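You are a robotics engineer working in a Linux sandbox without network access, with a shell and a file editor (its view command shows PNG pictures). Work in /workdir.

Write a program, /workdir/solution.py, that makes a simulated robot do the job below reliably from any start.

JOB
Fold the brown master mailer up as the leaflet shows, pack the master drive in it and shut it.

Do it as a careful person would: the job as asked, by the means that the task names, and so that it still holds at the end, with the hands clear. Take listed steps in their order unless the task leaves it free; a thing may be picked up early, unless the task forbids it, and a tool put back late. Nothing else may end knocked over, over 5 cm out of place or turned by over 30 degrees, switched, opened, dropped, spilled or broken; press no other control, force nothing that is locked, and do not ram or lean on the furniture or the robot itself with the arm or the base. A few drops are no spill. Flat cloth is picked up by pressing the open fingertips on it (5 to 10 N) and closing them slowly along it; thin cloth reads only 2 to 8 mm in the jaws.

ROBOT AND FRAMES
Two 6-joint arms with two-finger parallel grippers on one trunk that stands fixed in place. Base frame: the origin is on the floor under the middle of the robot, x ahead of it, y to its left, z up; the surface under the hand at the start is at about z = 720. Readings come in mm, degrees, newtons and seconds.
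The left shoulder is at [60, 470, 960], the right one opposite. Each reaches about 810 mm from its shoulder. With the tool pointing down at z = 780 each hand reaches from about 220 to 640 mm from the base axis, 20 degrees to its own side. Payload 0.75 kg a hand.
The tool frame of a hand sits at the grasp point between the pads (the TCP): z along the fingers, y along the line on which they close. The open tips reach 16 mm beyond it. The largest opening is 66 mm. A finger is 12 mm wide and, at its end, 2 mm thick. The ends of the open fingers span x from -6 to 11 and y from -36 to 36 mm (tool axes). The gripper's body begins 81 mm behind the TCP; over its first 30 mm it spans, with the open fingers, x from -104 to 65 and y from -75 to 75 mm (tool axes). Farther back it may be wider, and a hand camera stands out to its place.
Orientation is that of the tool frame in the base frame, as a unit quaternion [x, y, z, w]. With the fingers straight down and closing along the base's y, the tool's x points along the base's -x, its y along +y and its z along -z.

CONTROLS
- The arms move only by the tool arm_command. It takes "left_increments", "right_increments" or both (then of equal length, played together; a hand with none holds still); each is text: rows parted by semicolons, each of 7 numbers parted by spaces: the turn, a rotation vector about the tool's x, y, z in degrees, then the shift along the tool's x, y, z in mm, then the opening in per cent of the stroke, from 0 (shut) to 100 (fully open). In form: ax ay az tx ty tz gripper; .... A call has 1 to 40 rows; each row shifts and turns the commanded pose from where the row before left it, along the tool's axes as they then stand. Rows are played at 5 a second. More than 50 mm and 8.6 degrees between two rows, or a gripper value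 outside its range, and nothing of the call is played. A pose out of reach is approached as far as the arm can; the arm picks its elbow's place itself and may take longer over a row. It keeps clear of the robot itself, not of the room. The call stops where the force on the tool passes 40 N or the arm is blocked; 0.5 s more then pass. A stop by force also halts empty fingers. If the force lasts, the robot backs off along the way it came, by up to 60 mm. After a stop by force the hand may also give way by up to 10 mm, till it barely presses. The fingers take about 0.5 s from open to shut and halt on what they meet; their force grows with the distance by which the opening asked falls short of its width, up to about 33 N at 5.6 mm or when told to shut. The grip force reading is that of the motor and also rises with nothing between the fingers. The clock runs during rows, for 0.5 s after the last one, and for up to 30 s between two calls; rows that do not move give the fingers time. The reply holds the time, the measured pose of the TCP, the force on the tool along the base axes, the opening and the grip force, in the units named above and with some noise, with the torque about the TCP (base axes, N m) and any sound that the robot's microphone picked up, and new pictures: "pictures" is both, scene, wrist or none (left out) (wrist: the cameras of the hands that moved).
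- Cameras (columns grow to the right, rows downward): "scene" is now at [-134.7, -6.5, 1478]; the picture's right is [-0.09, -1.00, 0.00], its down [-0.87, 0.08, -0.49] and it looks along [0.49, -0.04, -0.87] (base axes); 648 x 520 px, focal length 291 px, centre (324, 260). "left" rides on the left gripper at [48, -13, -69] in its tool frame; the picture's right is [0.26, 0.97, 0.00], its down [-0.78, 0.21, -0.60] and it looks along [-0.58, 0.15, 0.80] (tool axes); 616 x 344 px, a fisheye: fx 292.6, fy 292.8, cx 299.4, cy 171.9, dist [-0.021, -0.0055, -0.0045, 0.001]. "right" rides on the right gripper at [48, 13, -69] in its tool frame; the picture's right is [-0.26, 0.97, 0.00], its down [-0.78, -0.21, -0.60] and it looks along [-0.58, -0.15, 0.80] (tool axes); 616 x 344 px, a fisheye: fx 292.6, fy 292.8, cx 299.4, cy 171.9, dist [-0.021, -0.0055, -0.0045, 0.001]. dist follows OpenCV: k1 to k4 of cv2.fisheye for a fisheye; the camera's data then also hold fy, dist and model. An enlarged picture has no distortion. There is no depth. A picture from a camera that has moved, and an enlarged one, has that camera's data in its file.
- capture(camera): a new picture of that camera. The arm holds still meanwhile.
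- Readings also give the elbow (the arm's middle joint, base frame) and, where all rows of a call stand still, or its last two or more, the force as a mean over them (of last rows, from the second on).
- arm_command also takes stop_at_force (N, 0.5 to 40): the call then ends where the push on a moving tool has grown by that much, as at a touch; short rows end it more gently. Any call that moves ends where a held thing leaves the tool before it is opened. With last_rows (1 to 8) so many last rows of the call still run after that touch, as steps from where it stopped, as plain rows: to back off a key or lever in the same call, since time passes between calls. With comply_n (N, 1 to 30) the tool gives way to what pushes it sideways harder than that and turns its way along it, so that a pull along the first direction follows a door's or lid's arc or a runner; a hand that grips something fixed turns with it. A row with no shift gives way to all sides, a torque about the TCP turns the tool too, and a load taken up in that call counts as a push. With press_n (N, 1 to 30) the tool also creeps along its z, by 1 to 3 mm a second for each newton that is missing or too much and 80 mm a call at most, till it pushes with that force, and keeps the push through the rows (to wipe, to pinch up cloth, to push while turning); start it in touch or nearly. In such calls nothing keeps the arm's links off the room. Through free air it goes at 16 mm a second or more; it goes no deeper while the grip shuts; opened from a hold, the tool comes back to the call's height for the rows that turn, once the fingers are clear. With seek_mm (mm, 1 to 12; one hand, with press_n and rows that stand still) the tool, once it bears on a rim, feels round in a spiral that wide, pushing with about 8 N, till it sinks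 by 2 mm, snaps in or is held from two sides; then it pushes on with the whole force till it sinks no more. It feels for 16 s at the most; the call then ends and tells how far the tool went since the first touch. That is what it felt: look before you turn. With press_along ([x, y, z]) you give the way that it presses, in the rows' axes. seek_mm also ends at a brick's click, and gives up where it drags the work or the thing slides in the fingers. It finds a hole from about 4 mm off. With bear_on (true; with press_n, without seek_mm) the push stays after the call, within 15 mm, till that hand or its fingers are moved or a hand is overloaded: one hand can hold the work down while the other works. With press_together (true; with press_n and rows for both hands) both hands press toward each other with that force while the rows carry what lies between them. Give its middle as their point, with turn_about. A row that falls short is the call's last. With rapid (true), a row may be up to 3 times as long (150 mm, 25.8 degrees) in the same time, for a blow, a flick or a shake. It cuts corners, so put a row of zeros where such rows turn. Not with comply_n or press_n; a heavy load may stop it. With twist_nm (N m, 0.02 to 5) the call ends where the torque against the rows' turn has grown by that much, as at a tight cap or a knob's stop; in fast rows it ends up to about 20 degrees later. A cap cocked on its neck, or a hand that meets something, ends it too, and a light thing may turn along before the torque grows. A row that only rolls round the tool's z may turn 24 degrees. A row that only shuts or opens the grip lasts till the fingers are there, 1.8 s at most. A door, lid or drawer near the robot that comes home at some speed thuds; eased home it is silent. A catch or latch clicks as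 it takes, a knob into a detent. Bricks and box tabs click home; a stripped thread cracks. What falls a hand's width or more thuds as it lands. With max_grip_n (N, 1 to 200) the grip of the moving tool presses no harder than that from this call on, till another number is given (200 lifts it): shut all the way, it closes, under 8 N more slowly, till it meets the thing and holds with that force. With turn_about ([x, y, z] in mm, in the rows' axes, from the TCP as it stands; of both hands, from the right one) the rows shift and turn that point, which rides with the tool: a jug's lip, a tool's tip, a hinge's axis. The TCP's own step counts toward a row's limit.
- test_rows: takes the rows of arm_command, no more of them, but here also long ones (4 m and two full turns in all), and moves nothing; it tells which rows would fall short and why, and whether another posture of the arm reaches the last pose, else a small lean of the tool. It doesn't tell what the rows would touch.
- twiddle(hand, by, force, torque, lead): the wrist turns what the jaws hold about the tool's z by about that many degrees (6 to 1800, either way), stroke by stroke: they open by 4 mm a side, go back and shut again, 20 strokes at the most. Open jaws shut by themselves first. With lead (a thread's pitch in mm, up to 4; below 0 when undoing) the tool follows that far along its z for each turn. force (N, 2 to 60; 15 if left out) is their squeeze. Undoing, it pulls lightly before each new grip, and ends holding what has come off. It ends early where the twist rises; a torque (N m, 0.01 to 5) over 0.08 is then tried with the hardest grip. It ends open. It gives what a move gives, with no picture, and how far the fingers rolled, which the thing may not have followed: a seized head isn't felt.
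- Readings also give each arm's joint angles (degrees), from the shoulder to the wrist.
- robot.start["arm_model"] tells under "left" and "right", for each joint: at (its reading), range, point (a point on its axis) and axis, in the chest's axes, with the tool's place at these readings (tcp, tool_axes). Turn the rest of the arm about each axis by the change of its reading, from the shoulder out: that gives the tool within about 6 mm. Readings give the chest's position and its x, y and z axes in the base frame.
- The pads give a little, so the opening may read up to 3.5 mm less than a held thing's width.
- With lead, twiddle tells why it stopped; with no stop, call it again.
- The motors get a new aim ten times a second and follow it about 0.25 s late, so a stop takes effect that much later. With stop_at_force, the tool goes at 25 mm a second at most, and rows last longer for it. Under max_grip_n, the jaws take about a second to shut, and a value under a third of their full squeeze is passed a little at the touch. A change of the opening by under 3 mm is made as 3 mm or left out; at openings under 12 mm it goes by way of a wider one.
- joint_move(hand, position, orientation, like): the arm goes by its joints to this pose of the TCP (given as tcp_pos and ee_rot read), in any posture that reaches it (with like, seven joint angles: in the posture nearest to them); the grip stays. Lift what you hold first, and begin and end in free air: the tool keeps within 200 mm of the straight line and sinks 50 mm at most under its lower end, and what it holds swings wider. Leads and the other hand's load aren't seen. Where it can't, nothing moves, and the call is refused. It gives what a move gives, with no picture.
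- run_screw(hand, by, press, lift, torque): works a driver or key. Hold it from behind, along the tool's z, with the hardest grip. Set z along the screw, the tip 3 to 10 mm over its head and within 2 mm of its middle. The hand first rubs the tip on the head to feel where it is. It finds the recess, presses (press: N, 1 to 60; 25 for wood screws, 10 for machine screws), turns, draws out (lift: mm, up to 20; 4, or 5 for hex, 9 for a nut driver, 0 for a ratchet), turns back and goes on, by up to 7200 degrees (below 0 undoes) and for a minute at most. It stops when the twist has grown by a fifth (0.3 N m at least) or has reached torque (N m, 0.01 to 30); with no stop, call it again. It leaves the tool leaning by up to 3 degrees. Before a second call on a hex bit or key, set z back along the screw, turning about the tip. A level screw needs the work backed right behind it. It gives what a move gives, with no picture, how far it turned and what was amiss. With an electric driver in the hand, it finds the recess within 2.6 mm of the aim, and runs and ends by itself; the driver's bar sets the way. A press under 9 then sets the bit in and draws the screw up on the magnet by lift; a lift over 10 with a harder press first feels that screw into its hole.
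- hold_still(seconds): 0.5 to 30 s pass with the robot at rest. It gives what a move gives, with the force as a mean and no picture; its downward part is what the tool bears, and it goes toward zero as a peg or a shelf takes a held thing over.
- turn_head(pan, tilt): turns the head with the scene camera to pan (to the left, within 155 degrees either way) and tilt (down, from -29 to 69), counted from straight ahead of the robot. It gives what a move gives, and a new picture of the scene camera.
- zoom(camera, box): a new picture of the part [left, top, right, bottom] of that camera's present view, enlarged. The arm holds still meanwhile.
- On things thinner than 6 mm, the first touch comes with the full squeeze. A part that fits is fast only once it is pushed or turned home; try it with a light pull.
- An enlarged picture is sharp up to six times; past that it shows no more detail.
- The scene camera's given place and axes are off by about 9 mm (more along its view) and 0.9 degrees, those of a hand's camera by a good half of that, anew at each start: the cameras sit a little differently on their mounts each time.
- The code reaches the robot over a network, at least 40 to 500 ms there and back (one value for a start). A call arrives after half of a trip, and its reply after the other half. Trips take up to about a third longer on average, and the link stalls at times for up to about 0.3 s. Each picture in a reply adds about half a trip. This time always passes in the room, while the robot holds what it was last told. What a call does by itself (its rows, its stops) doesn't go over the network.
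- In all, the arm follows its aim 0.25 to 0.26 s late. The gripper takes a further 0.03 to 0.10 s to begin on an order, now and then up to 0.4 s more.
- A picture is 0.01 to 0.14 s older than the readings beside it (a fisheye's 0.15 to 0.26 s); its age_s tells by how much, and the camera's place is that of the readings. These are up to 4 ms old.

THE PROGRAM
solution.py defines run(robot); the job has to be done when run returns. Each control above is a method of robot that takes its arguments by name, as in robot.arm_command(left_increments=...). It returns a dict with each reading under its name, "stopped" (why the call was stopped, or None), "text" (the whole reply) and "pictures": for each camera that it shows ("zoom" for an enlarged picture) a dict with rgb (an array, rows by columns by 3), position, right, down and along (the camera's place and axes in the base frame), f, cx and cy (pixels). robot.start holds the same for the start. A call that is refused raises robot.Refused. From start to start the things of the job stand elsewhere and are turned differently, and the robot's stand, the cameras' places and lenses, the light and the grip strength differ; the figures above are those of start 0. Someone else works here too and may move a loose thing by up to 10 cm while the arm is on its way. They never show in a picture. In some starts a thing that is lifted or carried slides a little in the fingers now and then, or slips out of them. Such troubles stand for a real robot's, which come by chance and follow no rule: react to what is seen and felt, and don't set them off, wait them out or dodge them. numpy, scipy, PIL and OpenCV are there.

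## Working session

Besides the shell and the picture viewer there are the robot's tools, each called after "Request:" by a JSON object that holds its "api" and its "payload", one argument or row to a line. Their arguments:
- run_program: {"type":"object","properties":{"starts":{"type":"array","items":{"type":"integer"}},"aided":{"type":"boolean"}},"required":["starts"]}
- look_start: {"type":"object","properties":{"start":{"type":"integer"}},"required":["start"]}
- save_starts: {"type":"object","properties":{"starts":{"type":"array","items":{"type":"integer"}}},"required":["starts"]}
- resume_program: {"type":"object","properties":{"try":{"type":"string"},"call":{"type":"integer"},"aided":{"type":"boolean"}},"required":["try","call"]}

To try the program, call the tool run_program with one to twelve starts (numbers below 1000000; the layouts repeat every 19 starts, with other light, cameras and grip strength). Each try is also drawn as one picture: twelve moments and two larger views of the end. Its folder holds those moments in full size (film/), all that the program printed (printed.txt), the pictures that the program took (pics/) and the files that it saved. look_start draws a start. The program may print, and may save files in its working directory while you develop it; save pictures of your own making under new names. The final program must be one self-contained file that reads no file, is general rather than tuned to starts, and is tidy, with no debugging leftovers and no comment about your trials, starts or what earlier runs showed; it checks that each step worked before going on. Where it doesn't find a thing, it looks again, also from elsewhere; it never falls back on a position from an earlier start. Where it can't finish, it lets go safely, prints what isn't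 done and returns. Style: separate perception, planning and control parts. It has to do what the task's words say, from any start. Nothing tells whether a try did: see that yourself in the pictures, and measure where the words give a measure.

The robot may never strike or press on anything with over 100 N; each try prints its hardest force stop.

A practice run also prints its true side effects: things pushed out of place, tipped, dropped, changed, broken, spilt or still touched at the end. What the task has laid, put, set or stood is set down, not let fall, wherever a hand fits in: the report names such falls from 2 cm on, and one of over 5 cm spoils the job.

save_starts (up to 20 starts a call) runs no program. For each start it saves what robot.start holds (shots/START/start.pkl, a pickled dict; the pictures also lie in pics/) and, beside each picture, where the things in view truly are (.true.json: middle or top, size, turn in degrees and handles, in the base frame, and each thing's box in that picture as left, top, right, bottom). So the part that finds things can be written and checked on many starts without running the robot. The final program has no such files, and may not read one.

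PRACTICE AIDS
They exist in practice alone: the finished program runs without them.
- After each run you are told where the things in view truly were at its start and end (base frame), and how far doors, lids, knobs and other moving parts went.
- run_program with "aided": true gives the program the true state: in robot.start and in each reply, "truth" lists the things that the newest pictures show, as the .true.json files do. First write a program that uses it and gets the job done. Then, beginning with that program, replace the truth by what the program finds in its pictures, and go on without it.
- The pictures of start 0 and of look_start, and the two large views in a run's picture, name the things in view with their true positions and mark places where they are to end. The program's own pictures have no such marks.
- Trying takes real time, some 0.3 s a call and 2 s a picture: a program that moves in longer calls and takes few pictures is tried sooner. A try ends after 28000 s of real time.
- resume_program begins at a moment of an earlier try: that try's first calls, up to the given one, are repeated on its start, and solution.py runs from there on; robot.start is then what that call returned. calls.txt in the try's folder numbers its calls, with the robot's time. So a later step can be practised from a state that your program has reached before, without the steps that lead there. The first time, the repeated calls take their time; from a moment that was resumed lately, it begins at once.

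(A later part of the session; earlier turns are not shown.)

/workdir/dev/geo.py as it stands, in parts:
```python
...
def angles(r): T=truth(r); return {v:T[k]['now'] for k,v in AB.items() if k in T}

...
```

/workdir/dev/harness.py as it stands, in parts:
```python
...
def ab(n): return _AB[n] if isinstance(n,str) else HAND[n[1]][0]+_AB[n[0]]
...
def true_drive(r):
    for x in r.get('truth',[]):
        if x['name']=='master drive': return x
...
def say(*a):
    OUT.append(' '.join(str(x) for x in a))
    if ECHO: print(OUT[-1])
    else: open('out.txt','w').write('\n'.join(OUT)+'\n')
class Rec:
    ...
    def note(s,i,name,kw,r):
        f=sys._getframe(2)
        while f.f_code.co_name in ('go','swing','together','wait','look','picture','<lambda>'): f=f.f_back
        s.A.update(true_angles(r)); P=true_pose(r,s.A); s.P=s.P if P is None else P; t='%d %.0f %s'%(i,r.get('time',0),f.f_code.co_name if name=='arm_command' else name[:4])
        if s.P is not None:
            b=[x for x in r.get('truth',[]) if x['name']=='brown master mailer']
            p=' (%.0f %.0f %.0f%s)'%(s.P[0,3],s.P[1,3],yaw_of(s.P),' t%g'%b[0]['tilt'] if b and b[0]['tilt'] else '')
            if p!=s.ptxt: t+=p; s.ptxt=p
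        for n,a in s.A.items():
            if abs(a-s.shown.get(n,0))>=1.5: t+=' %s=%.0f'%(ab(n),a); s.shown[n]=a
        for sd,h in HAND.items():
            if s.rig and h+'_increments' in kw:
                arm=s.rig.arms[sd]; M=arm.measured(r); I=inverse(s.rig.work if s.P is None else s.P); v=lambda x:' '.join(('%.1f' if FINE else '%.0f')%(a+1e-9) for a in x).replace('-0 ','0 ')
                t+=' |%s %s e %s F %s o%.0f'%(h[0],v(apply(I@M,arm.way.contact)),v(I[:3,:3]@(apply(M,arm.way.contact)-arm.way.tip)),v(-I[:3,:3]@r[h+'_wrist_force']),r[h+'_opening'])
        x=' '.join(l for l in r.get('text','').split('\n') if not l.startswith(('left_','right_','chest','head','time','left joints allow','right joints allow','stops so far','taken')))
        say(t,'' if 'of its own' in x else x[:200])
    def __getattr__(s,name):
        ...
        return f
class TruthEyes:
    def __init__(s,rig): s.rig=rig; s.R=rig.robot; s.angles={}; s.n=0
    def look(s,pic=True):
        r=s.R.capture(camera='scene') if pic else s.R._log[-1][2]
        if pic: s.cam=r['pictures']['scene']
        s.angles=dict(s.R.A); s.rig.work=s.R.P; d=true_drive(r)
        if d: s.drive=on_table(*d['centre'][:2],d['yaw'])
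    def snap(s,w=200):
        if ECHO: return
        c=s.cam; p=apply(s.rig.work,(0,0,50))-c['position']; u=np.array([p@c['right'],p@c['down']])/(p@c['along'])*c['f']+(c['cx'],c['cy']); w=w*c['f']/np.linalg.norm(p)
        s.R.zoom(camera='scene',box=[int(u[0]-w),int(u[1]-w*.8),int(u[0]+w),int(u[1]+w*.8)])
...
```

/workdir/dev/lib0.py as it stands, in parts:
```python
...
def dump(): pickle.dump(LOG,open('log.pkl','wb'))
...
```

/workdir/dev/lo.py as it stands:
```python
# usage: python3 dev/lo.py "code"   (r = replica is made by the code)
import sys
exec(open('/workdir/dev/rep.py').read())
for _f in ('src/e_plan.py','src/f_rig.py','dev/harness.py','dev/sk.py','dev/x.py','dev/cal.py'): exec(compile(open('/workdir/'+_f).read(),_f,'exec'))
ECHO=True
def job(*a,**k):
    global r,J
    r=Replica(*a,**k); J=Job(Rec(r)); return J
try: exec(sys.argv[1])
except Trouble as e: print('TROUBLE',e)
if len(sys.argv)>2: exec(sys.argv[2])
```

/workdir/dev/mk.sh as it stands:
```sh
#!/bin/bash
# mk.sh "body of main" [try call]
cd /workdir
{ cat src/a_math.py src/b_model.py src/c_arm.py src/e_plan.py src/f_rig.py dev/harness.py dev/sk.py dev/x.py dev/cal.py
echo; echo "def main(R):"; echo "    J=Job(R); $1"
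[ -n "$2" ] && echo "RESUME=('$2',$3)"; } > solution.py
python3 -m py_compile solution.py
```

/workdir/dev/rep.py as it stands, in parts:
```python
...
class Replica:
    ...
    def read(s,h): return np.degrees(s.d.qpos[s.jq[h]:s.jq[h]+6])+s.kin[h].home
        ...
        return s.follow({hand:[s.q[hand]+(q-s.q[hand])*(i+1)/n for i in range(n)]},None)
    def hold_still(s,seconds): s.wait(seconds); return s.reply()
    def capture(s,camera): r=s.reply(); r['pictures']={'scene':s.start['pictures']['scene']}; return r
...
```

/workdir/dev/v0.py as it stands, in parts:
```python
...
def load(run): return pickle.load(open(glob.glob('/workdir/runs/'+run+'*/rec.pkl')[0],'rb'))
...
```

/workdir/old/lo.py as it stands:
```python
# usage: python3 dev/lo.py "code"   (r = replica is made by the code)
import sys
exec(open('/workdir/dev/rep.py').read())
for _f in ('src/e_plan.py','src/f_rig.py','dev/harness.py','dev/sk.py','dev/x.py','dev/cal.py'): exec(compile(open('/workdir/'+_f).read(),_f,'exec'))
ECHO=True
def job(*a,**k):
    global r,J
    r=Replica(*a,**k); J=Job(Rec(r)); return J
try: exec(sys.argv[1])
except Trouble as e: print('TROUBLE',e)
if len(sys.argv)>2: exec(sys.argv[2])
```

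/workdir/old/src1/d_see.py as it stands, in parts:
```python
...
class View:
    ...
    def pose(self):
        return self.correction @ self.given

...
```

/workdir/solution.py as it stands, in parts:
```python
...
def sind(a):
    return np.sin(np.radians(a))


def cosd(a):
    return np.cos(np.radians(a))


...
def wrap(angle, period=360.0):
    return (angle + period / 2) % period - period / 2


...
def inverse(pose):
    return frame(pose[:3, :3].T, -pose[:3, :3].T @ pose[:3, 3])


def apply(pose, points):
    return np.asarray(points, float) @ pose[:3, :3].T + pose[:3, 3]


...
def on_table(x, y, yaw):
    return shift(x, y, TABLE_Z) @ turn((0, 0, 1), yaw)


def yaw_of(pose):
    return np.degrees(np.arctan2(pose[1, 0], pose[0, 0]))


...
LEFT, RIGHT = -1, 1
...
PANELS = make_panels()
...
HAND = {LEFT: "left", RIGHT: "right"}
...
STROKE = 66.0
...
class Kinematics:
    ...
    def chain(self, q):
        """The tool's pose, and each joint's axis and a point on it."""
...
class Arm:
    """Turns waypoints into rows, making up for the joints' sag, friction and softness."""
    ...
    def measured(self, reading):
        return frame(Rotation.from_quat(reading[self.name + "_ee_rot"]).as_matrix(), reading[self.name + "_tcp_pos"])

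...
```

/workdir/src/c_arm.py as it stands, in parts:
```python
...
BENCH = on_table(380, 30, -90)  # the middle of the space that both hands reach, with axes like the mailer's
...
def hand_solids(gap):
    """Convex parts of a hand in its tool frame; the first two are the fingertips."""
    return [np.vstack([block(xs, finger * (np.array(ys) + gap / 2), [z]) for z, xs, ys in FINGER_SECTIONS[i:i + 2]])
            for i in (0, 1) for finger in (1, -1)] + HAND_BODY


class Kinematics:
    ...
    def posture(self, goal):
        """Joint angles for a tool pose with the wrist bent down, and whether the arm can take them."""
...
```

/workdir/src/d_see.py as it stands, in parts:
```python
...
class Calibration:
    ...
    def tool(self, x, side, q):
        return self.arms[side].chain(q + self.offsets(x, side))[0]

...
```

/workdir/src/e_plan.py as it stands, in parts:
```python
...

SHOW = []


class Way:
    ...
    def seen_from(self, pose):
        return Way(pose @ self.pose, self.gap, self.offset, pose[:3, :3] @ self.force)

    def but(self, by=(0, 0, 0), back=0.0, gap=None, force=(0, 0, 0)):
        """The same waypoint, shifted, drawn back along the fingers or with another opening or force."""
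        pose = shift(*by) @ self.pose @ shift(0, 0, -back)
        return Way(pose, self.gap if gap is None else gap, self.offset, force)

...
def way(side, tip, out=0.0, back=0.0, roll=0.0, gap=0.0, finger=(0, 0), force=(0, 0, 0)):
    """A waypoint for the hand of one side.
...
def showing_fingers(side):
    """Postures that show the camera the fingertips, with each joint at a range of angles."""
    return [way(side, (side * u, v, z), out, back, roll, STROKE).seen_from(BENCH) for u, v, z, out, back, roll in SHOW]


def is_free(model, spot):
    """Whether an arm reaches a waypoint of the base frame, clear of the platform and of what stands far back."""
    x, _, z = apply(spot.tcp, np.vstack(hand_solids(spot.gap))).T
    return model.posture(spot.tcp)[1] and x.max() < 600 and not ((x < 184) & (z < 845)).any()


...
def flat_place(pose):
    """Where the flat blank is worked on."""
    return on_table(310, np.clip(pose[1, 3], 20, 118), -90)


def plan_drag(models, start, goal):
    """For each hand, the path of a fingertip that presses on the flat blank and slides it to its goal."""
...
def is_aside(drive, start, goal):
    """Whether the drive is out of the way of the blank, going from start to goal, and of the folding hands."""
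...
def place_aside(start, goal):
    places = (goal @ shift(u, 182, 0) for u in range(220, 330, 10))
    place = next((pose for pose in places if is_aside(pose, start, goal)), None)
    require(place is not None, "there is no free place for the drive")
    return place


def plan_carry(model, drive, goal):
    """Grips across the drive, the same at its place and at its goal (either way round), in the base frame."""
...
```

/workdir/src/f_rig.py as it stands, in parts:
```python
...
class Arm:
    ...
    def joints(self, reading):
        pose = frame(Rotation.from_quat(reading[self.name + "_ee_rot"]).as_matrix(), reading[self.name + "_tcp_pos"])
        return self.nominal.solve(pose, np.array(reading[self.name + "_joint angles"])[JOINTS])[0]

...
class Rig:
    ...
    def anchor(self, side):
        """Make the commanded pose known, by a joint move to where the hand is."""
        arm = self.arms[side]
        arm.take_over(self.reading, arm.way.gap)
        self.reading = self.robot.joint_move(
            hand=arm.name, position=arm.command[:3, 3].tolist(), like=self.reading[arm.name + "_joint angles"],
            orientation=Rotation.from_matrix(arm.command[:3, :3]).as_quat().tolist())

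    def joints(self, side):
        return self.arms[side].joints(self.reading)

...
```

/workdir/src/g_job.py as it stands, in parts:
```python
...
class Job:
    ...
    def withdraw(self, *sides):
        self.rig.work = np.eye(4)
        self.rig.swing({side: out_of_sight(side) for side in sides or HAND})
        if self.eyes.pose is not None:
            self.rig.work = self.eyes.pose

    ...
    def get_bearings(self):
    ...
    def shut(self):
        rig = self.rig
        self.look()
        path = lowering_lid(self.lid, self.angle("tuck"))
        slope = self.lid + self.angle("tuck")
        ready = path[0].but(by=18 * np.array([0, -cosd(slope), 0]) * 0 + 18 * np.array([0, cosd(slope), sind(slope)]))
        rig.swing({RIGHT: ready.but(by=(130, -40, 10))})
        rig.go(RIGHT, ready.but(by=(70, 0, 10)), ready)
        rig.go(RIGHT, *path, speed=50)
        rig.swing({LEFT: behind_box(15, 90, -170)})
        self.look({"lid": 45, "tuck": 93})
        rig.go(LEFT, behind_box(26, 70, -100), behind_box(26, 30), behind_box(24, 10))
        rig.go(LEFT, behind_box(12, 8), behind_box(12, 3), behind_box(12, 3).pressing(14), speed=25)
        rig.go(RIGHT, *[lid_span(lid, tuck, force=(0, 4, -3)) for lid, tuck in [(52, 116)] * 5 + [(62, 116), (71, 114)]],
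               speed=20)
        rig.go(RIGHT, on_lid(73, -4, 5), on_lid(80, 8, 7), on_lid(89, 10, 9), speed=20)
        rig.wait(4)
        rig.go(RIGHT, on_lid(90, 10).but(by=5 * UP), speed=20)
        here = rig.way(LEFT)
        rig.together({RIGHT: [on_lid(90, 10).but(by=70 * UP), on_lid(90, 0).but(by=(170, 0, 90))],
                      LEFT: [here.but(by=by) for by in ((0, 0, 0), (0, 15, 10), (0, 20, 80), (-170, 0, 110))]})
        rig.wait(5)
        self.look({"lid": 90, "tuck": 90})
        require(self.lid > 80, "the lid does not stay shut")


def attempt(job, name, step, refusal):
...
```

```bash
cd /workdir; python3 - <<'E'
p='src/e_plan.py'; s=open(p).read()
s=s.replace("\nSHOW = []\n","")
s=s.replace('''    return [way(side, (side * u, v, z), out, back, roll, STROKE).seen_from(BENCH) for u, v, z, out, back, roll in SHOW]''',
'''    postures = [(130, -60, 100, 30, 10, -90), (110, 60, 55, 10, 10, -90), (130, -30, 100, 10, -20, -45),
                (130, -60, 90, 30, 10, 0), (130, -60, 100, 40, -10, 0), (110, 60, 100, 50, -10, 90),
                (110, 90, 80, 40, -10, 90), (120, 90, 70, 30, -10, 90)]
    return [way(side, (side * u, v, z), *lean, STROKE).seen_from(BENCH) for u, v, z, *lean in postures]''')
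open(p,'w').write(s)
p='src/g_job.py'; s=open(p).read()
s=s.replace("path[0].but(by=18 * np.array([0, -cosd(slope), 0]) * 0 + 18 * np.array([0, cosd(slope), sind(slope)]))","path[0].but(by=18 * np.array([0, cosd(slope), sind(slope)]))")
open(p,'w').write(s)
p='dev/harness.py'; s=open(p).read()
a=s.index("class TruthEyes:")
s=s[:a]
s=s.replace("M=arm.measured(r)","M=arm.model.chain(arm.joints(r))[0]")
s=s.replace("('go','swing','together','wait','look','picture','<lambda>')","('go','swing','together','wait','look','picture','<lambda>','_look','track')")
s=s.replace("I=inverse(s.rig.work if s.P is None else s.P)","I=inverse(s.rig.work if s.P is None else s.P)").replace("s.rig and h+'_increments' in kw","s.rig and h+'_increments' in kw")
s=s.replace("        say(t,'' if 'of its own' in x else x[:200])","        if name!='zoom': say(t,'' if 'of its own' in x else x[:200])")
s+='''
_print=print
def print(*a):
    if ECHO: _print(*a)
    else: say('##',*a); _print(*a)
LOOKS=[]
_Eyes=Eyes
class Eyes(_Eyes):
    def track(s,pose,angles,worked):
        R=s.robot; t=time.process_time(); before=dict(s.angles); out=_Eyes.track(s,pose,angles,worked); p,A,share=out
        LOOKS.append(dict(i=len(R._log)-1,pose=pose,before=before,angles=angles,worked=worked,out=out,mount=s.mount,screens=s.screens(),P=R.P,A=dict(R.A),pal=vars(s.palette),whole=None))
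        if R.P is not None:
            d=inverse(R.P)@p
            say('   see %d sh %.2f d(%.1f %.1f %.1f)'%(len(R._log)-1,share,d[0,3],d[1,3],yaw_of(d)),' '.join('%s %.0f/%.0f'%(ab(n),A[n],R.A.get(n,0)) for n in A if n in worked or (n in('back','lid') and abs(A[n]-R.A.get(n,0))>3)),'%.1fs'%(time.process_time()-t))
        else: say('   see %d sh %.2f (%.0f %.0f %.0f)'%(len(R._log)-1,share,p[0,3],p[1,3],yaw_of(p)),' '.join('%s %.0f'%(ab(n),A[n]) for n in A if n in worked or n in('back','lid')))
        return out
    def drive_near(s,guess,height=0.):
        p=_Eyes.drive_near(s,guess,height); d=true_drive(s.robot._log[-1][2])
        say('   drive',None if p is None else '%.1f %.1f %.0f'%(p[0,3],p[1,3],wrap(yaw_of(p),180)),d and (d['centre'],wrap(d['yaw'],180),d['tilt'])); return p
_Cal=Calibration
class Calibration(_Cal):
    def fit(s,reach):
        t=time.process_time(); n=_Cal.fit(s,reach); tips=np.vstack(hand_solids(0)[:2])
        say('   cal',n,s.x,np.array([apply(s.tool(s.x,sd,q),tips)[:,2].min()-z for sd,q,z in s.touches]),'%.1fs'%(time.process_time()-t)); return n
class TruthEyes:
    def __init__(s,robot,screens): s.R=robot; s.pose=None; s.angles={n:0. for n in PANELS if n!='base'}
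    def look(s,expected=None): s.R.capture(camera='scene'); s.angles.update(s.R.A); s.pose=s.R.P
    def find_drive(s): d=true_drive(s.R.capture(camera='scene')); return on_table(*d['centre'][:2],d['yaw'])
    def drive_near(s,guess,height=0): return s.find_drive()
_Job=Job
class Job(_Job):
    def __init__(s,robot): _Job.__init__(s,robot); robot.rig=s.rig; globals()['J']=s
    def steps(s): return _Job.steps(s)[FIRST:LAST]
FIRST=0; LAST=None
_run=run
def run(robot):
    R=Rec(robot)
    try: _run(R)
    except Exception:
        import traceback; say(traceback.format_exc()); raise
    finally:
        if not ECHO: pickle.dump(R._log,open('rec.pkl','wb')); pickle.dump(LOOKS,open('looks.pkl','wb'))
'''
open(p,'w').write(s)
open('dev/mk.sh','w').write('''#!/bin/bash
# mk.sh ["extra code"] [try call]
cd /workdir
{ cat src/[a-g]_*.py dev/harness.py; echo "$1"
[ -n "$2" ] && echo "RESUME=('$2',$3)"; } > solution.py
python3 -m py_compile solution.py
''')
open('dev/lo.py','w').write('''# usage: python3 dev/lo.py "code"
import sys,glob
exec(open('/workdir/dev/rep.py').read())
for _f in sorted(glob.glob('/workdir/src/[d-g]_*.py'))+['/workdir/dev/harness.py']: exec(compile(open(_f).read(),_f,'exec'))
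ECHO=True; Eyes=TruthEyes
class _C: touches=[]
def _gb(s):
    for side in HAND: s.rig.anchor(side)
    s.withdraw(); s.calibration=_C(); s.look()
Job.get_bearings=_gb; Job.calibrate=lambda s:s.look()
def job(*a,**k):
    global r
    r=Replica(*a,**k); J=Job(Rec(r)); J.get_bearings(); return J
def go(first,last,*a,**k):
    J=job(*a,**k); J.flat_place=flat_place(J.eyes.pose)
    for name,step in J.steps()[first:last]:
        print('==',name)
        if not attempt(J,name,step,Refused): break
try: exec(sys.argv[1])
except Trouble as e: print('TROUBLE',e)
if len(sys.argv)>2: exec(sys.argv[2])
''')
s=open('dev/rep.py').read()
s=s.replace("def hold_still","def hold_still",1)
open('dev/rep.py','w').write(s)
E
cat > /tmp/pl.py <<'E'
import pickle,json,time
for f in ('a_math','b_model','c_arm','d_see','e_plan','f_rig'): exec(open('/workdir/src/%s.py'%f).read())
np.set_printoptions(precision=0,suppress=True,linewidth=200)
st=pickle.load(open('/workdir/shots/12/start.pkl','rb')); M={s:Arm(s,st).nominal for s in HAND}
for n in range(19):
    T={t['name']:t for t in json.load(open('/workdir/shots/%d/pics/000_scene.true.json'%n))['things']}
    b,d=T['brown master mailer'],T['master drive']; P=on_table(*b['centre'][:2],b['yaw']); D=on_table(*d['centre'][:2],d['yaw']); G=flat_place(P); t=time.time(); o='%d '%n
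    try:
        if not is_aside(D,P,G):
            A=place_aside(P,G); pk,pl=plan_carry(M[RIGHT],D,A); o+='carry %s lean %.0f q5 %.0f %.0f'%(A[:2,3],np.degrees(np.arccos(-pk.pose[2,2])),M[RIGHT].posture(pk.tcp)[0][5],M[RIGHT].posture(pl.tcp)[0][5]); D=A
        pk,pl=plan_carry(M[RIGHT],D,on_table(364,30,-90)); o+=' | pack lean %.0f q5 %.0f %.0f'%(np.degrees(np.arccos(-pk.pose[2,2])),M[RIGHT].posture(pk.tcp)[0][5],M[RIGHT].posture(pl.tcp)[0][5])
        p=plan_drag(M,P,G); o+=' | '+' '.join('%s %.0f'%(apply(inverse(P),p[s][0].tip)[:2],np.degrees(np.arccos(-p[s][0].pose[2,2]))) for s in HAND)
    except Trouble as e: o+=' TROUBLE %s'%e
    print(o,'%.1fs'%(time.time()-t))
E
python3 /tmp/pl.py
```

```text
0 carry [ 492. -198.] lean 0 q5 -144 -58 | pack lean 0 q5 -58 -31 | [-125.    0.] 22 [125.   0.] 22 0.3s
1 carry [ 492. -152.] lean 24 q5 -123 -84 | pack lean 0 q5 -53 -31 | [-125.    0.] 22 [125.   0.] 22 0.3s
2 carry [ 492. -102.] lean 0 q5 19 -49 | pack lean 0 q5 -49 -31 | [-125.    0.] 22 [125.   0.] 22 0.5s
3 carry [ 492. -102.] lean 0 q5 -27 -49 | pack lean 0 q5 -49 -31 | [-110.   80.] 22 [125.   0.] 22 0.4s
4 carry [ 492. -195.] lean 0 q5 28 -57 | pack lean 0 q5 -57 -31 | [-125.    0.] 22 [125.   0.] 22 0.2s
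5 carry [ 492. -240.] lean 0 q5 21 -62 | pack lean 0 q5 -62 -31 | [-125.    0.] 22 [125.   0.] 22 0.4s
6 carry [ 492. -102.] lean 0 q5 -64 -49 | pack lean 0 q5 -49 -31 | [-125.    0.] 22 [125.   0.] 22 0.3s
7 carry [ 492. -180.] lean 0 q5 -27 -56 | pack lean 0 q5 -56 -31 | [-125.   -0.] 22 [125.  -0.] 22 0.3s
8 carry [ 492. -102.] lean 0 q5 -135 -49 | pack lean 0 q5 -49 -31 | [-125.    0.] 22 [125.   0.] 22 0.6s
9 carry [ 492. -156.] lean 0 q5 -129 -54 | pack lean 0 q5 -54 -31 | [-125.    0.] 22 [110.  80.] 22 0.3s
10 carry [ 492. -102.] lean 0 q5 -98 -49 | pack lean 0 q5 -49 -31 | [-125.    0.] 22 [125.   0.] 22 0.6s
11 carry [ 492. -102.] lean 0 q5 3 -49 | pack lean 0 q5 -49 -31 | [-125.    0.] 22 [125.   0.] 22 0.2s
12  | pack lean 0 q5 -89 -31 | [-125.    0.] 22 [125.  -0.] 22 0.1s
13 carry [ 492. -102.] lean 0 q5 -46 -49 | pack lean 0 q5 -49 -31 | [-125.    0.] 22 [125.   0.] 22 0.3s
14 carry [ 492. -200.] lean 0 q5 -58 -58 | pack lean 0 q5 -58 -31 | [-125.    0.] 22 [125.   0.] 22 0.2s
15 carry [ 492. -102.] lean 12 q5 1 -59 | pack lean 0 q5 -49 -31 | [-110.   80.] 22 [172.   0.] 36 0.9s
16 carry [ 492. -102.] lean 0 q5 80 -49 | pack lean 0 q5 -49 -31 | [-125.   -0.] 22 [125.   0.] 22 0.4s
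17 carry [ 492. -102.] lean 0 q5 11 -49 | pack lean 0 q5 -49 -31 | [-125.    0.] 22 [110.  80.] 22 0.2s
18 carry [ 492. -102.] lean 0 q5 -72 -49 | pack lean 0 q5 -49 -31 | [-125.    0.] 22 [125.   0.] 22 0.3s
```

```bash
cd /workdir; python3 - <<'E'
p='src/e_plan.py'; s=open(p).read()
s=s.replace("    return model.posture(spot.tcp)[1] and x.max() < 600 and","    q, fits = model.posture(spot.tcp)\n    return fits and q[2] > 45 and x.max() < 600 and")
open(p,'w').write(s)
E
python3 /tmp/pl.py | cut -c1-130 | grep -v "lean 0.*lean 0"; time python3 dev/lo.py "go(1,None,0,err=0)" > /tmp/o.txt; grep -v capt /tmp/o.txt | cut -c1-190 | head -120
```

```text
0 carry [ 492. -198.] lean 0 q5 -144 -58 | pack lean 12 q5 -72 -38 | [-125.    0.] 22 [125.   0.] 22 0.5s
1 carry [ 492. -152.] lean 24 q5 -123 -84 | pack lean 12 q5 -66 -38 | [-125.    0.] 22 [125.   0.] 22 0.4s
2 carry [ 492. -102.] lean 0 q5 19 -49 | pack lean 12 q5 -59 -38 | [-125.    0.] 22 [125.   0.] 22 0.6s
3 carry [ 492. -102.] lean 0 q5 -27 -49 | pack lean 12 q5 -59 -38 | [-110.   80.] 22 [125.   0.] 22 0.6s
4 carry [ 492. -195.] lean 0 q5 28 -57 | pack lean 12 q5 -71 -38 | [-125.    0.] 22 [125.   0.] 22 0.3s
5 carry [ 492. -240.] lean 0 q5 21 -62 | pack lean 12 q5 -77 -38 | [-125.    0.] 22 [125.   0.] 22 0.4s
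6 carry [ 492. -102.] lean 0 q5 -64 -49 | pack lean 12 q5 -59 -38 | [-125.    0.] 22 [125.   0.] 22 0.3s
7 carry [ 492. -180.] lean 0 q5 -27 -56 | pack lean 12 q5 -69 -38 | [-125.   -0.] 22 [125.  -0.] 22 0.4s
8 carry [ 492. -102.] lean 0 q5 -135 -49 | pack lean 12 q5 -59 -38 | [-125.    0.] 22 [125.   0.] 22 0.7s
9 carry [ 492. -156.] lean 0 q5 -129 -54 | pack lean 12 q5 -66 -38 | [-125.    0.] 22 [110.  80.] 22 0.4s
10 carry [ 492. -102.] lean 0 q5 -98 -49 | pack lean 12 q5 -59 -38 | [-125.    0.] 22 [125.   0.] 22 0.7s
11 carry [ 492. -102.] lean 0 q5 3 -49 | pack lean 12 q5 -59 -38 | [-125.    0.] 22 [125.   0.] 22 0.4s
12  | pack lean 12 q5 -101 -38 | [-125.    0.] 22 [125.  -0.] 22 0.3s
13 carry [ 492. -102.] lean 12 q5 -54 -59 | pack lean 12 q5 -59 -38 | [-125.    0.] 22 [125.   0.] 22 0.4s
14 carry [ 492. -200.] lean 0 q5 -58 -58 | pack lean 12 q5 -72 -38 | [-125.    0.] 22 [125.   0.] 22 0.3s
15 carry [ 492. -102.] lean 24 q5 1 -76 | pack lean 12 q5 -59 -38 | [-110.   80.] 22 [172.   0.] 36 1.3s
16 carry [ 492. -102.] lean 0 q5 80 -49 | pack lean 12 q5 -59 -38 | [-125.   -0.] 22 [125.   0.] 22 0.5s
17 carry [ 492. -102.] lean 0 q5 11 -49 | pack lean 12 q5 -59 -38 | [-125.    0.] 22 [110.  80.] 22 0.3s
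18 carry [ 492. -102.] lean 0 q5 -72 -49 | pack lean 12 q5 -59 -38 | [-125.    0.] 22 [125.   0.] 22 0.4s
1 2 join (308 22 -62) 
2 3 join 
3 6 withdraw |l -262 142 240 e 0 0 0 F 0 0 0 o66 |r 250 -131 240 e 0 0 0 F 0 0 0 o66 
== laying the blank out
8 13 carry_drive |r 287 -62 116 e 0 0 -0 F 0 0 0 o66 
9 14 carry_drive |r 287 -62 51 e 0 0 -0 F 0 0 0 o66 
11 16 carry_drive |r 288 -63 7 e 0 -1 1 F 0 5 -11 o54 R.f+/drive:17 R.f-/drive:16
12 20 carry_drive |r 281 58 17 e 1 -1 -2 F 0 0 1 o54 
13 22 carry_drive |r 281 59 7 e 1 0 1 F -1 5 -9 o54 
14 25 carry_drive |r 281 59 76 e 1 0 -0 F 0 0 0 o62 
15 30 withdraw |r 250 -131 240 e 0 0 0 F 0 0 0 o66 
17 32 feel_card |l -125 0 73 e 0 0 -0 F 0 0 0 o-1 |r 125 0 73 e 0 0 -0 F 0 0 0 o-1 
19 34 feel_card |l -125 0 18 e 0 0 -0 F 0 0 0 o-1 |r 125 -1 18 e 0 -1 -0 F 0 0 0 o-1 
20 36 feel_card |l -126 0 3 e -1 0 -0 F 5 -1 -14 o-1 |r 125 -1 3 e 0 -1 -0 F -2 4 -14 o-1 L.f+/l outer:7 R.f-/r outer:7
21 39 drag (313 19 -83) |l -125 3 3 e 3 -11 -0 F 0 5 -9 o-1 |r 124 -12 4 e 4 6 0 F -1 -3 -5 o-1 L.f+/l outer:14
22 41 drag (314 22 -85) |l -125 7 9 e 1 0 0 F 0 0 0 o-1 |r 124 -15 8 e 0 0 -0 F 0 0 0 o-1 
23 42 drag |l -125 7 73 e 0 0 -0 F 0 0 0 o-1 |r 124 -15 73 e 0 0 -0 F 0 0 0 o-1 
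25 43 feel_card |l -125 0 73 e 0 0 -0 F 0 0 0 o-1 |r 125 0 73 e 0 0 -0 F 0 0 0 o-1 
27 44 feel_card |l -125 0 18 e 0 0 -0 F 0 0 0 o-1 |r 126 0 18 e 1 0 -0 F 0 0 0 o-1 
28 46 feel_card |l -125 -1 3 e 0 0 -0 F 4 2 -14 o-1 |r 126 0 3 e 1 0 -0 F -4 3 -14 o-1 L.f+/l outer:7 R.f-/r outer:7
29 49 drag (311 20 -87) |l -125 0 3 e 1 -6 -0 F 1 3 -9 o-1 |r 126 -2 4 e 3 6 0 F 0 -3 -4 o-1 
30 51 drag (312 21 -88) |l -125 3 9 e 0 0 0 F 0 0 0 o-1 |r 124 -6 8 e 0 0 -0 F 0 0 0 o-1 
31 52 drag |l -126 3 73 e 0 0 -0 F 0 0 0 o-1 |r 124 -6 73 e 0 0 -0 F 0 0 0 o-1 
33 55 feel_card |l -76 173 73 e -1 1 -0 F 0 0 0 o-1 |r 76 173 73 e 1 1 -0 F 0 0 0 o-1 
35 56 feel_card |l -76 173 18 e -1 1 -0 F 0 0 0 o-1 |r 76 173 18 e 1 1 -0 F 0 0 0 o-1 
36 58 feel_card |l -76 172 4 e -1 0 0 F 3 3 -13 o-1 |r 76 173 4 e 1 1 0 F -3 3 -13 o-1 L.f+/l wing:6 R.f-/r wing:6
37 60 lay_out |l -76 173 64 e -1 1 0 F 0 0 0 o-1 |r 76 173 64 e 1 1 0 F 0 0 0 o-1 
== raising the back wall
40 65 pry_wing |l -128 176 101 e 0 0 1 F 0 0 0 o66 |r 58 170 104 e 0 0 0 F 0 0 0 o-1 
42 66 hold |r 58 170 21 e 0 0 -0 F 0 0 0 o-1 
43 69 hold (312 22 -88) |r 58 170 7 e -1 1 4 F -5 5 -27 o-1 R.f+/lid:27
45 70 pry_wing |l -126 176 15 e 0 0 -0 F 0 0 0 o66 
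46 72 pry_wing |l -126 175 0 e 0 -1 1 F 4 5 -13 o66 L.f+/table:13
47 79 pry_wing (313 22 -88) lw=8 |l -125 176 2 e 0 0 -0 F 0 0 0 o66 |r 57 170 7 e -2 1 4 F -4 4 -27 o-1 L.f+/l wing:15
48 84 pry_wing lw=61 |l -96 176 29 e 0 0 1 F 5 0 -2 o66 |r 57 170 7 e -2 2 4 F -6 3 -26 o-1 
49 85 pry_wing lw=30 |l -134 176 30 e -1 1 -0 F 0 0 0 o66 
51 93 back_wall |l -130 142 12 e 0 0 -0 F 0 0 0 o66 
52 95 unhold (312 22 -88) |r 58 168 23 e -1 -1 -0 F 0 0 0 o-1 
53 98 hold |r 62 -30 21 e 0 0 -0 F 0 0 0 o-1 
54 100 hold (313 24 -88) |r 62 -30 8 e -2 0 4 F -7 3 -26 o-1 R.f+/base:24 R.f-/base:2
56 102 back_wall |l -96 142 3 e 0 0 -0 F 0 0 0 o66 
57 105 back_wall (315 24 -89) B=3 lid=2 lw=37 |l -89 140 17 e 0 3 1 F -1 -1 -1 o3 L.f-/l wing:16 L.f+/l wing:18
58 112 back_wall (313 25 -88) B=43 lid=6 lw=31 |l -91 109 67 e -5 2 -3 F 2 0 1 o3 
59 114 unhold (311 22 -88 t1) |r 61 -29 23 e 0 0 -0 F 0 0 0 o-1 
61 117 slide (382 20 -90 t2) B=40 lid=8 |l -91 111 70 e 0 -1 -1 F 0 0 0 o3 |r 60 -26 23 e 0 0 -0 F 0 0 0 o-1 
63 120 hold |r 76 -97 21 e 0 0 -0 F 0 0 0 o-1 
64 123 hold F=2 |r 76 -97 5 e 0 0 1 F -4 2 -29 o-1 R.f-/front:29
65 130 crease_back (382 21 -90) F=-0 B=154 lw=-38 |l -89 -18 43 e -4 3 3 F 8 4 -12 o3 L.f-/l wing:13
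66 138 hold (383 20 -90) lbe=-3 rbe=-3 
67 146 crease_back (384 18 -91) B=87 lid=-10 lw=1 |l -92 65 86 e -2 2 0 F 0 0 0 o3 
68 148 unhold (383 16 -90) |r 72 -99 23 e 0 0 -0 F 0 0 0 o-1 
70 149 hold lw=-0 |r 70 -72 21 e 0 0 -0 F 0 0 0 o-1 
71 152 hold (384 16 -89 t1) B=86 lid=-8 |r 69 -72 5 e 0 0 1 F -3 1 -23 o-1 L.f+/l wing:14 R.f-/front:23
72 157 crease_front (336 16 -89 t56) F=56 B=82 lid=-10 rt=-3 |l -91 -6 158 e -4 3 -3 F 2 -2 3 o3 R.f-/front:36 R.d405/r back ear:3 R.d405/r inner:2
73 159 hold (335 16 -89 t56) ro=2 
74 162 crease_front (374 16 -90 t20) F=20 lid=-6 |l -91 45 127 e -4 3 -1 F 2 0 0 o3 L.f+/l wing:12
75 164 crease_front (375 17 -89 t19) lw=-5 |l -135 40 143 e 0 0 -0 F 0 0 0 o40 
76 167 crease_front (384 16 -89) |r 70 -71 17 e 1 1 -0 F 0 0 0 o-1 
77 169 crease_front |r 135 -61 70 e 0 0 -0 F 0 0 0 o-1 
== raising the front wall
79 173 front_wall |l -100 -50 130 e 0 0 -0 F 0 0 0 o66 |r 135 -21 69 e 0 0 -0 F 0 0 0 o-1 
81 175 hold |r 110 9 21 e 0 0 -0 F 0 0 0 o-1 
82 177 hold ro=0 rt=0 |r 110 9 4 e 0 0 0 F -3 3 -25 o-1 R.f-/r outer:12
84 180 front_wall |l 64 -120 5 e 0 0 -0 F 0 0 0 o66 
85 185 front_wall (385 16 -90) F=146 |l 66 -25 26 e 2 2 2 F -1 5 -7 o47 L.f+/front:9
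86 193 hold F=148 lw=-6 
87 197 front_wall F=87 |l 65 -75 99 e 0 0 0 F 0 0 0 o66 
88 199 unhold |r 110 8 23 e 0 0 -0 F 0 0 0 o-1 
89 201 front_wall |l -106 -75 129 e 0 0 0 F 0 0 0 o66 
== folding the left ears in
91 207 steady |l -190 -30 130 e 0 0 0 F 0 0 0 o-1 |r 90 -67 112 e 0 0 0 F 0 0 0 o40 
93 210 steady (384 17 -90) F=90 |r 41 -56 33 e 1 -1 -1 F -3 1 -11 o3 R.f+/front:6 R.f-/front:6
95 212 ears |l -112 -89 27 e 0 0 -0 F 0 0 0 o-1 
96 217 ears (384 16 -90) lfe=155 lw=-8 |l -58 -36 24 e -8 7 -3 F 6 -3 -1 o-1 L.f+/l front ear:0 L.f-/l front ear:4 L.d405/l wing:3
97 220 ears lfe=88 |l -161 -2 85 e 0 0 -0 F 0 0 0 o-1 
99 222 ears |l -112 89 27 e 0 0 -0 F 0 0 0 o-1 
100 227 ears (387 15 -91) B=77 lbe=157 |l -57 45 28 e -5 6 1 F 2 3 -2 o-1 R.f+/front:14 L.f+/l back ear:0 L.f-/l back ear:4
101 230 ears B=80 lbe=90 |l -162 -4 85 e 0 0 -0 F 0 0 0 o-1 
== folding the right ears in
103 233 let_go F=86 |r 90 -68 112 e 0 0 0 F 0 0 0 o36 
104 239 steady |l -90 -67 112 e 0 0 -0 F 0 0 0 o40 |r 190 -30 130 e 0 0 0 F 0 0 0 o-1 
106 242 steady (386 15 -91) F=90 |l -41 -57 33 e -1 -1 -1 F 3 1 -11 o3 L.f+/front:6 L.f-/front:6
108 244 ears |r 112 -89 27 e 0 0 -0 F 0 0 0 o-1 
109 249 ears (387 15 -90) rfe=153 |r 59 -34 24 e 8 8 -3 F -6 -3 -1 o-1 R.f-/r front ear:0 R.f+/r front ear:4 R.d405/r wing:3
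110 252 ears rfe=87 |r 161 -1 85 e 0 0 -0 F 0 0 0 o-1 
112 254 ears |r 112 89 27 e 0 0 -0 F 0 0 0 o-1 
113 260 ears (388 16 -90) B=76 rbe=160 |r 56 47 27 e 5 7 0 F -2 3 -1 o-1 L.f+/front:16 L.f-/front:12 R.f-/r back ear:0 R.f+/r back ear:5
114 263 ears B=80 rbe=91 |r 161 -2 85 e 0 0 -0 F 0 0 0 o-1 
== rolling the right side wall in
116 265 side_wall |r 209 -8 9 e 0 0 -0 F 0 0 0 o-1 
117 266 side_wall (388 20 -90 t10) F=88 lo=8 |l -43 -57 45 e 0 0 -0 F 0 0 0 o3 
118 268 side_wall (389 21 -90 t10) |r 186 -9 9 e 2 1 -0 F -1 0 -0 o-1 R.f+/r inner:1
119 270 side_wall (388 15 -90) F=90 lo=6 ro=19 rt=8 ri=6 |l -41 -57 33 e -1 0 -1 F 0 0 -4 o3 |r 177 -6 15 e 1 0 -1 F 0 0 0 o-1 
120 277 side_wall (387 14 -90) lw=-10 rbe=88 rfe=89 ro=87 rt=67 ri=74 |r 60 -6 36 e 5 0 -4 F 3 0 -4 o46 R.f+/r inner:5
121 279 slide (376 39 -91) B=82 ro=84 rt=64 ri=62 |l -41 -57 33 e -1 0 -1 F 0 0 2 o3 |r 54 -6 43 e -2 1 4 F 0 0 -3 o46 
122 280 side_wall (375 40 -91) lfe=87 |l -41 -57 33 e -1 0 -1 F -1 0 0 o3 
123 284 side_wall (374 39 -91) ro=89 rt=69 ri=107 |r 85 -4 36 e -5 1 4 F 0 -1 -1 o11 R.f+/r inner:15 R.f-/r outer:32
124 286 side_wall (376 41 -90) rt=84 ri=97 |r 88 -4 36 e -4 4 6 F 0 -1 -4 o14 click L.f+/front:16 L.f-/front:17 R.f+/r inner:40
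125 289 side_wall (375 41 -90) B=83 rt=86 ri=90 |r 159 -31 103 e 0 0 -0 F 0 0 0 o30 
== rolling the left side wall in
127 291 let_go lbe=88 rt=88 |l -89 -66 112 e 0 0 0 F 0 0 0 o36 
128 296 steady |l -190 -30 130 e 0 0 0 F 0 0 0 o-1 |r 90 -66 112 e 0 0 0 F 0 0 0 o40 
130 299 steady (373 41 -90) lo=5 |r 41 -56 33 e 1 -1 -1 F -3 1 -11 o3 R.f+/front:6 R.f-/front:6
132 301 side_wall |l -209 -8 9 e 0 0 -0 F 0 0 0 o-1 
133 303 side_wall (375 35 -91 t10) F=88 |r 42 -57 45 e 0 0 -0 F 0 0 0 o3 
134 304 side_wall (376 35 -91 t10) |l -185 -13 9 e 0 0 -0 F 0 0 0 o-1 
135 307 side_wall (375 41 -90) F=90 lo=19 lt=8 li=7 rt=90 |l -177 -10 15 e -1 0 -1 F 0 0 1 o-1 |r 42 -56 33 e 1 0 -1 F 0 0 -4 o3 L.f-/l inner:1
136 314 side_wall (375 42 -91) lfe=89 lo=85 lt=73 li=60 |l -57 -10 39 e -2 0 -0 F -2 -2 -3 o46 L.f-/l inner:5
137 318 side_wall (373 44 -90 t1) B=85 lo=89 lt=91 li=90 |l -86 -8 33 e 2 -1 1 F -2 0 -1 o11 click L.f-/l inner:12 L.f+/l outer:33
138 320 side_wall (375 42 -91) lbe=90 |l -88 -8 33 e 1 2 3 F 2 -1 -2 o13 R.f+/front:20 L.f-/l inner:39
139 323 side_wall (374 43 -91) |l -155 -34 103 e 0 0 -0 F 0 0 0 o30 
== folding the left wing
141 329 wing (374 43 -90) |l -155 82 173 e 0 0 -0 F 0 0 0 o66 
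142 331 wing (374 44 -90) B=89 lid=-10 lw=-0 |l -99 72 121 e 0 1 -0 F 0 -1 -0 o3 L.f+/l wing:6 L.f-/l wing:6
143 339 wing (373 44 -90) lw=105 |l -72 52 126 e -1 2 -0 F 0 -1 1 o3 
144 345 wing (374 44 -90) B=86 lid=-8 lw=58 |l -140 81 165 e 0 0 -0 F 0 0 0 o66 
145 346 wing |l -120 71 121 e 0 0 -0 F 0 0 0 o66 
146 350 wing B=89 lid=-12 lw=12 |l -52 71 122 e 0 1 0 F -1 -1 0 o3 L.f+/lid:6 L.f-/l wing:9 L.f-/lid:5
147 352 hold 
148 354 wing lw=38 |l -131 75 139 e 0 0 0 F 0 0 0 o66 
real	1m49.270s
user	1m47.211s
sys	0m0.119s
```

```bash
cd /workdir; grep -v capt /tmp/o.txt | cut -c1-190 | tail -n +121 | grep -v "^[0-9]* [0-9]* [a-z_]* |[^|]*$" | head -60
```

```text
folding the left wing: the wing does not stay folded
154 368 withdraw F=88 B=88 |l -276 -65 240 e 0 0 0 F 0 0 0 o66 |r 304 -64 240 e 0 0 0 F 0 0 0 o66 
155 372 steady |l -190 -30 130 e 0 0 -0 F 0 0 0 o-1 |r 90 -67 112 e 0 0 -0 F 0 0 0 o40 
157 375 steady (373 44 -90) F=90 |r 41 -56 32 e 1 -1 -2 F -4 1 -12 o3 R.f+/front:6 R.f-/front:6
160 382 wing (374 44 -90) |l -121 71 121 e 0 0 -0 F 0 0 0 o66 
161 385 wing (373 44 -90) B=90 lid=-13 lw=11 |l -53 72 121 e 0 1 0 F 0 -1 0 o3 L.f+/lid:9 L.f-/l wing:8 L.f-/lid:8
162 387 hold 
163 390 wing (374 44 -90) lw=35 |l -132 76 138 e 0 0 0 F 0 0 0 o66 
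folding the left wing: the wing does not stay folded
166 395 free_hands lid=-12 |l -215 85 241 e 0 0 0 F 0 0 0 o66 
168 400 free_hands F=88 |r 122 -56 139 e 0 0 0 F 0 0 0 o27 
169 404 withdraw B=88 |l -275 -65 240 e 0 0 0 F 0 0 0 o66 |r 305 -63 240 e 0 0 0 F 0 0 0 o66 
170 408 steady |l -190 -30 130 e 0 0 -0 F 0 0 0 o-1 |r 90 -67 112 e 0 0 -0 F 0 0 0 o40 
172 411 steady (373 45 -90) F=90 |r 42 -56 32 e 1 -1 -2 F -2 1 -7 o3 R.f+/front:9 R.f-/front:8
176 421 wing B=90 lid=-14 lw=11 |l -53 73 121 e 0 1 0 F -1 -1 0 o3 L.f+/lid:8 L.f-/l wing:7 L.f-/lid:7
177 423 hold 
178 426 wing (374 45 -90) lw=33 |l -132 76 138 e 0 0 0 F 0 0 0 o66 
folding the left wing: the wing does not stay folded
180 428 free_hands lid=-12 |l -155 86 181 e 0 0 -0 F 0 0 0 o66 
183 436 free_hands F=89 |r 122 -56 139 e 0 0 0 F 0 0 0 o27 
184 440 withdraw |l -275 -65 240 e 0 0 0 F 0 0 0 o66 |r 305 -63 240 e 0 0 0 F 0 0 0 o66 
```

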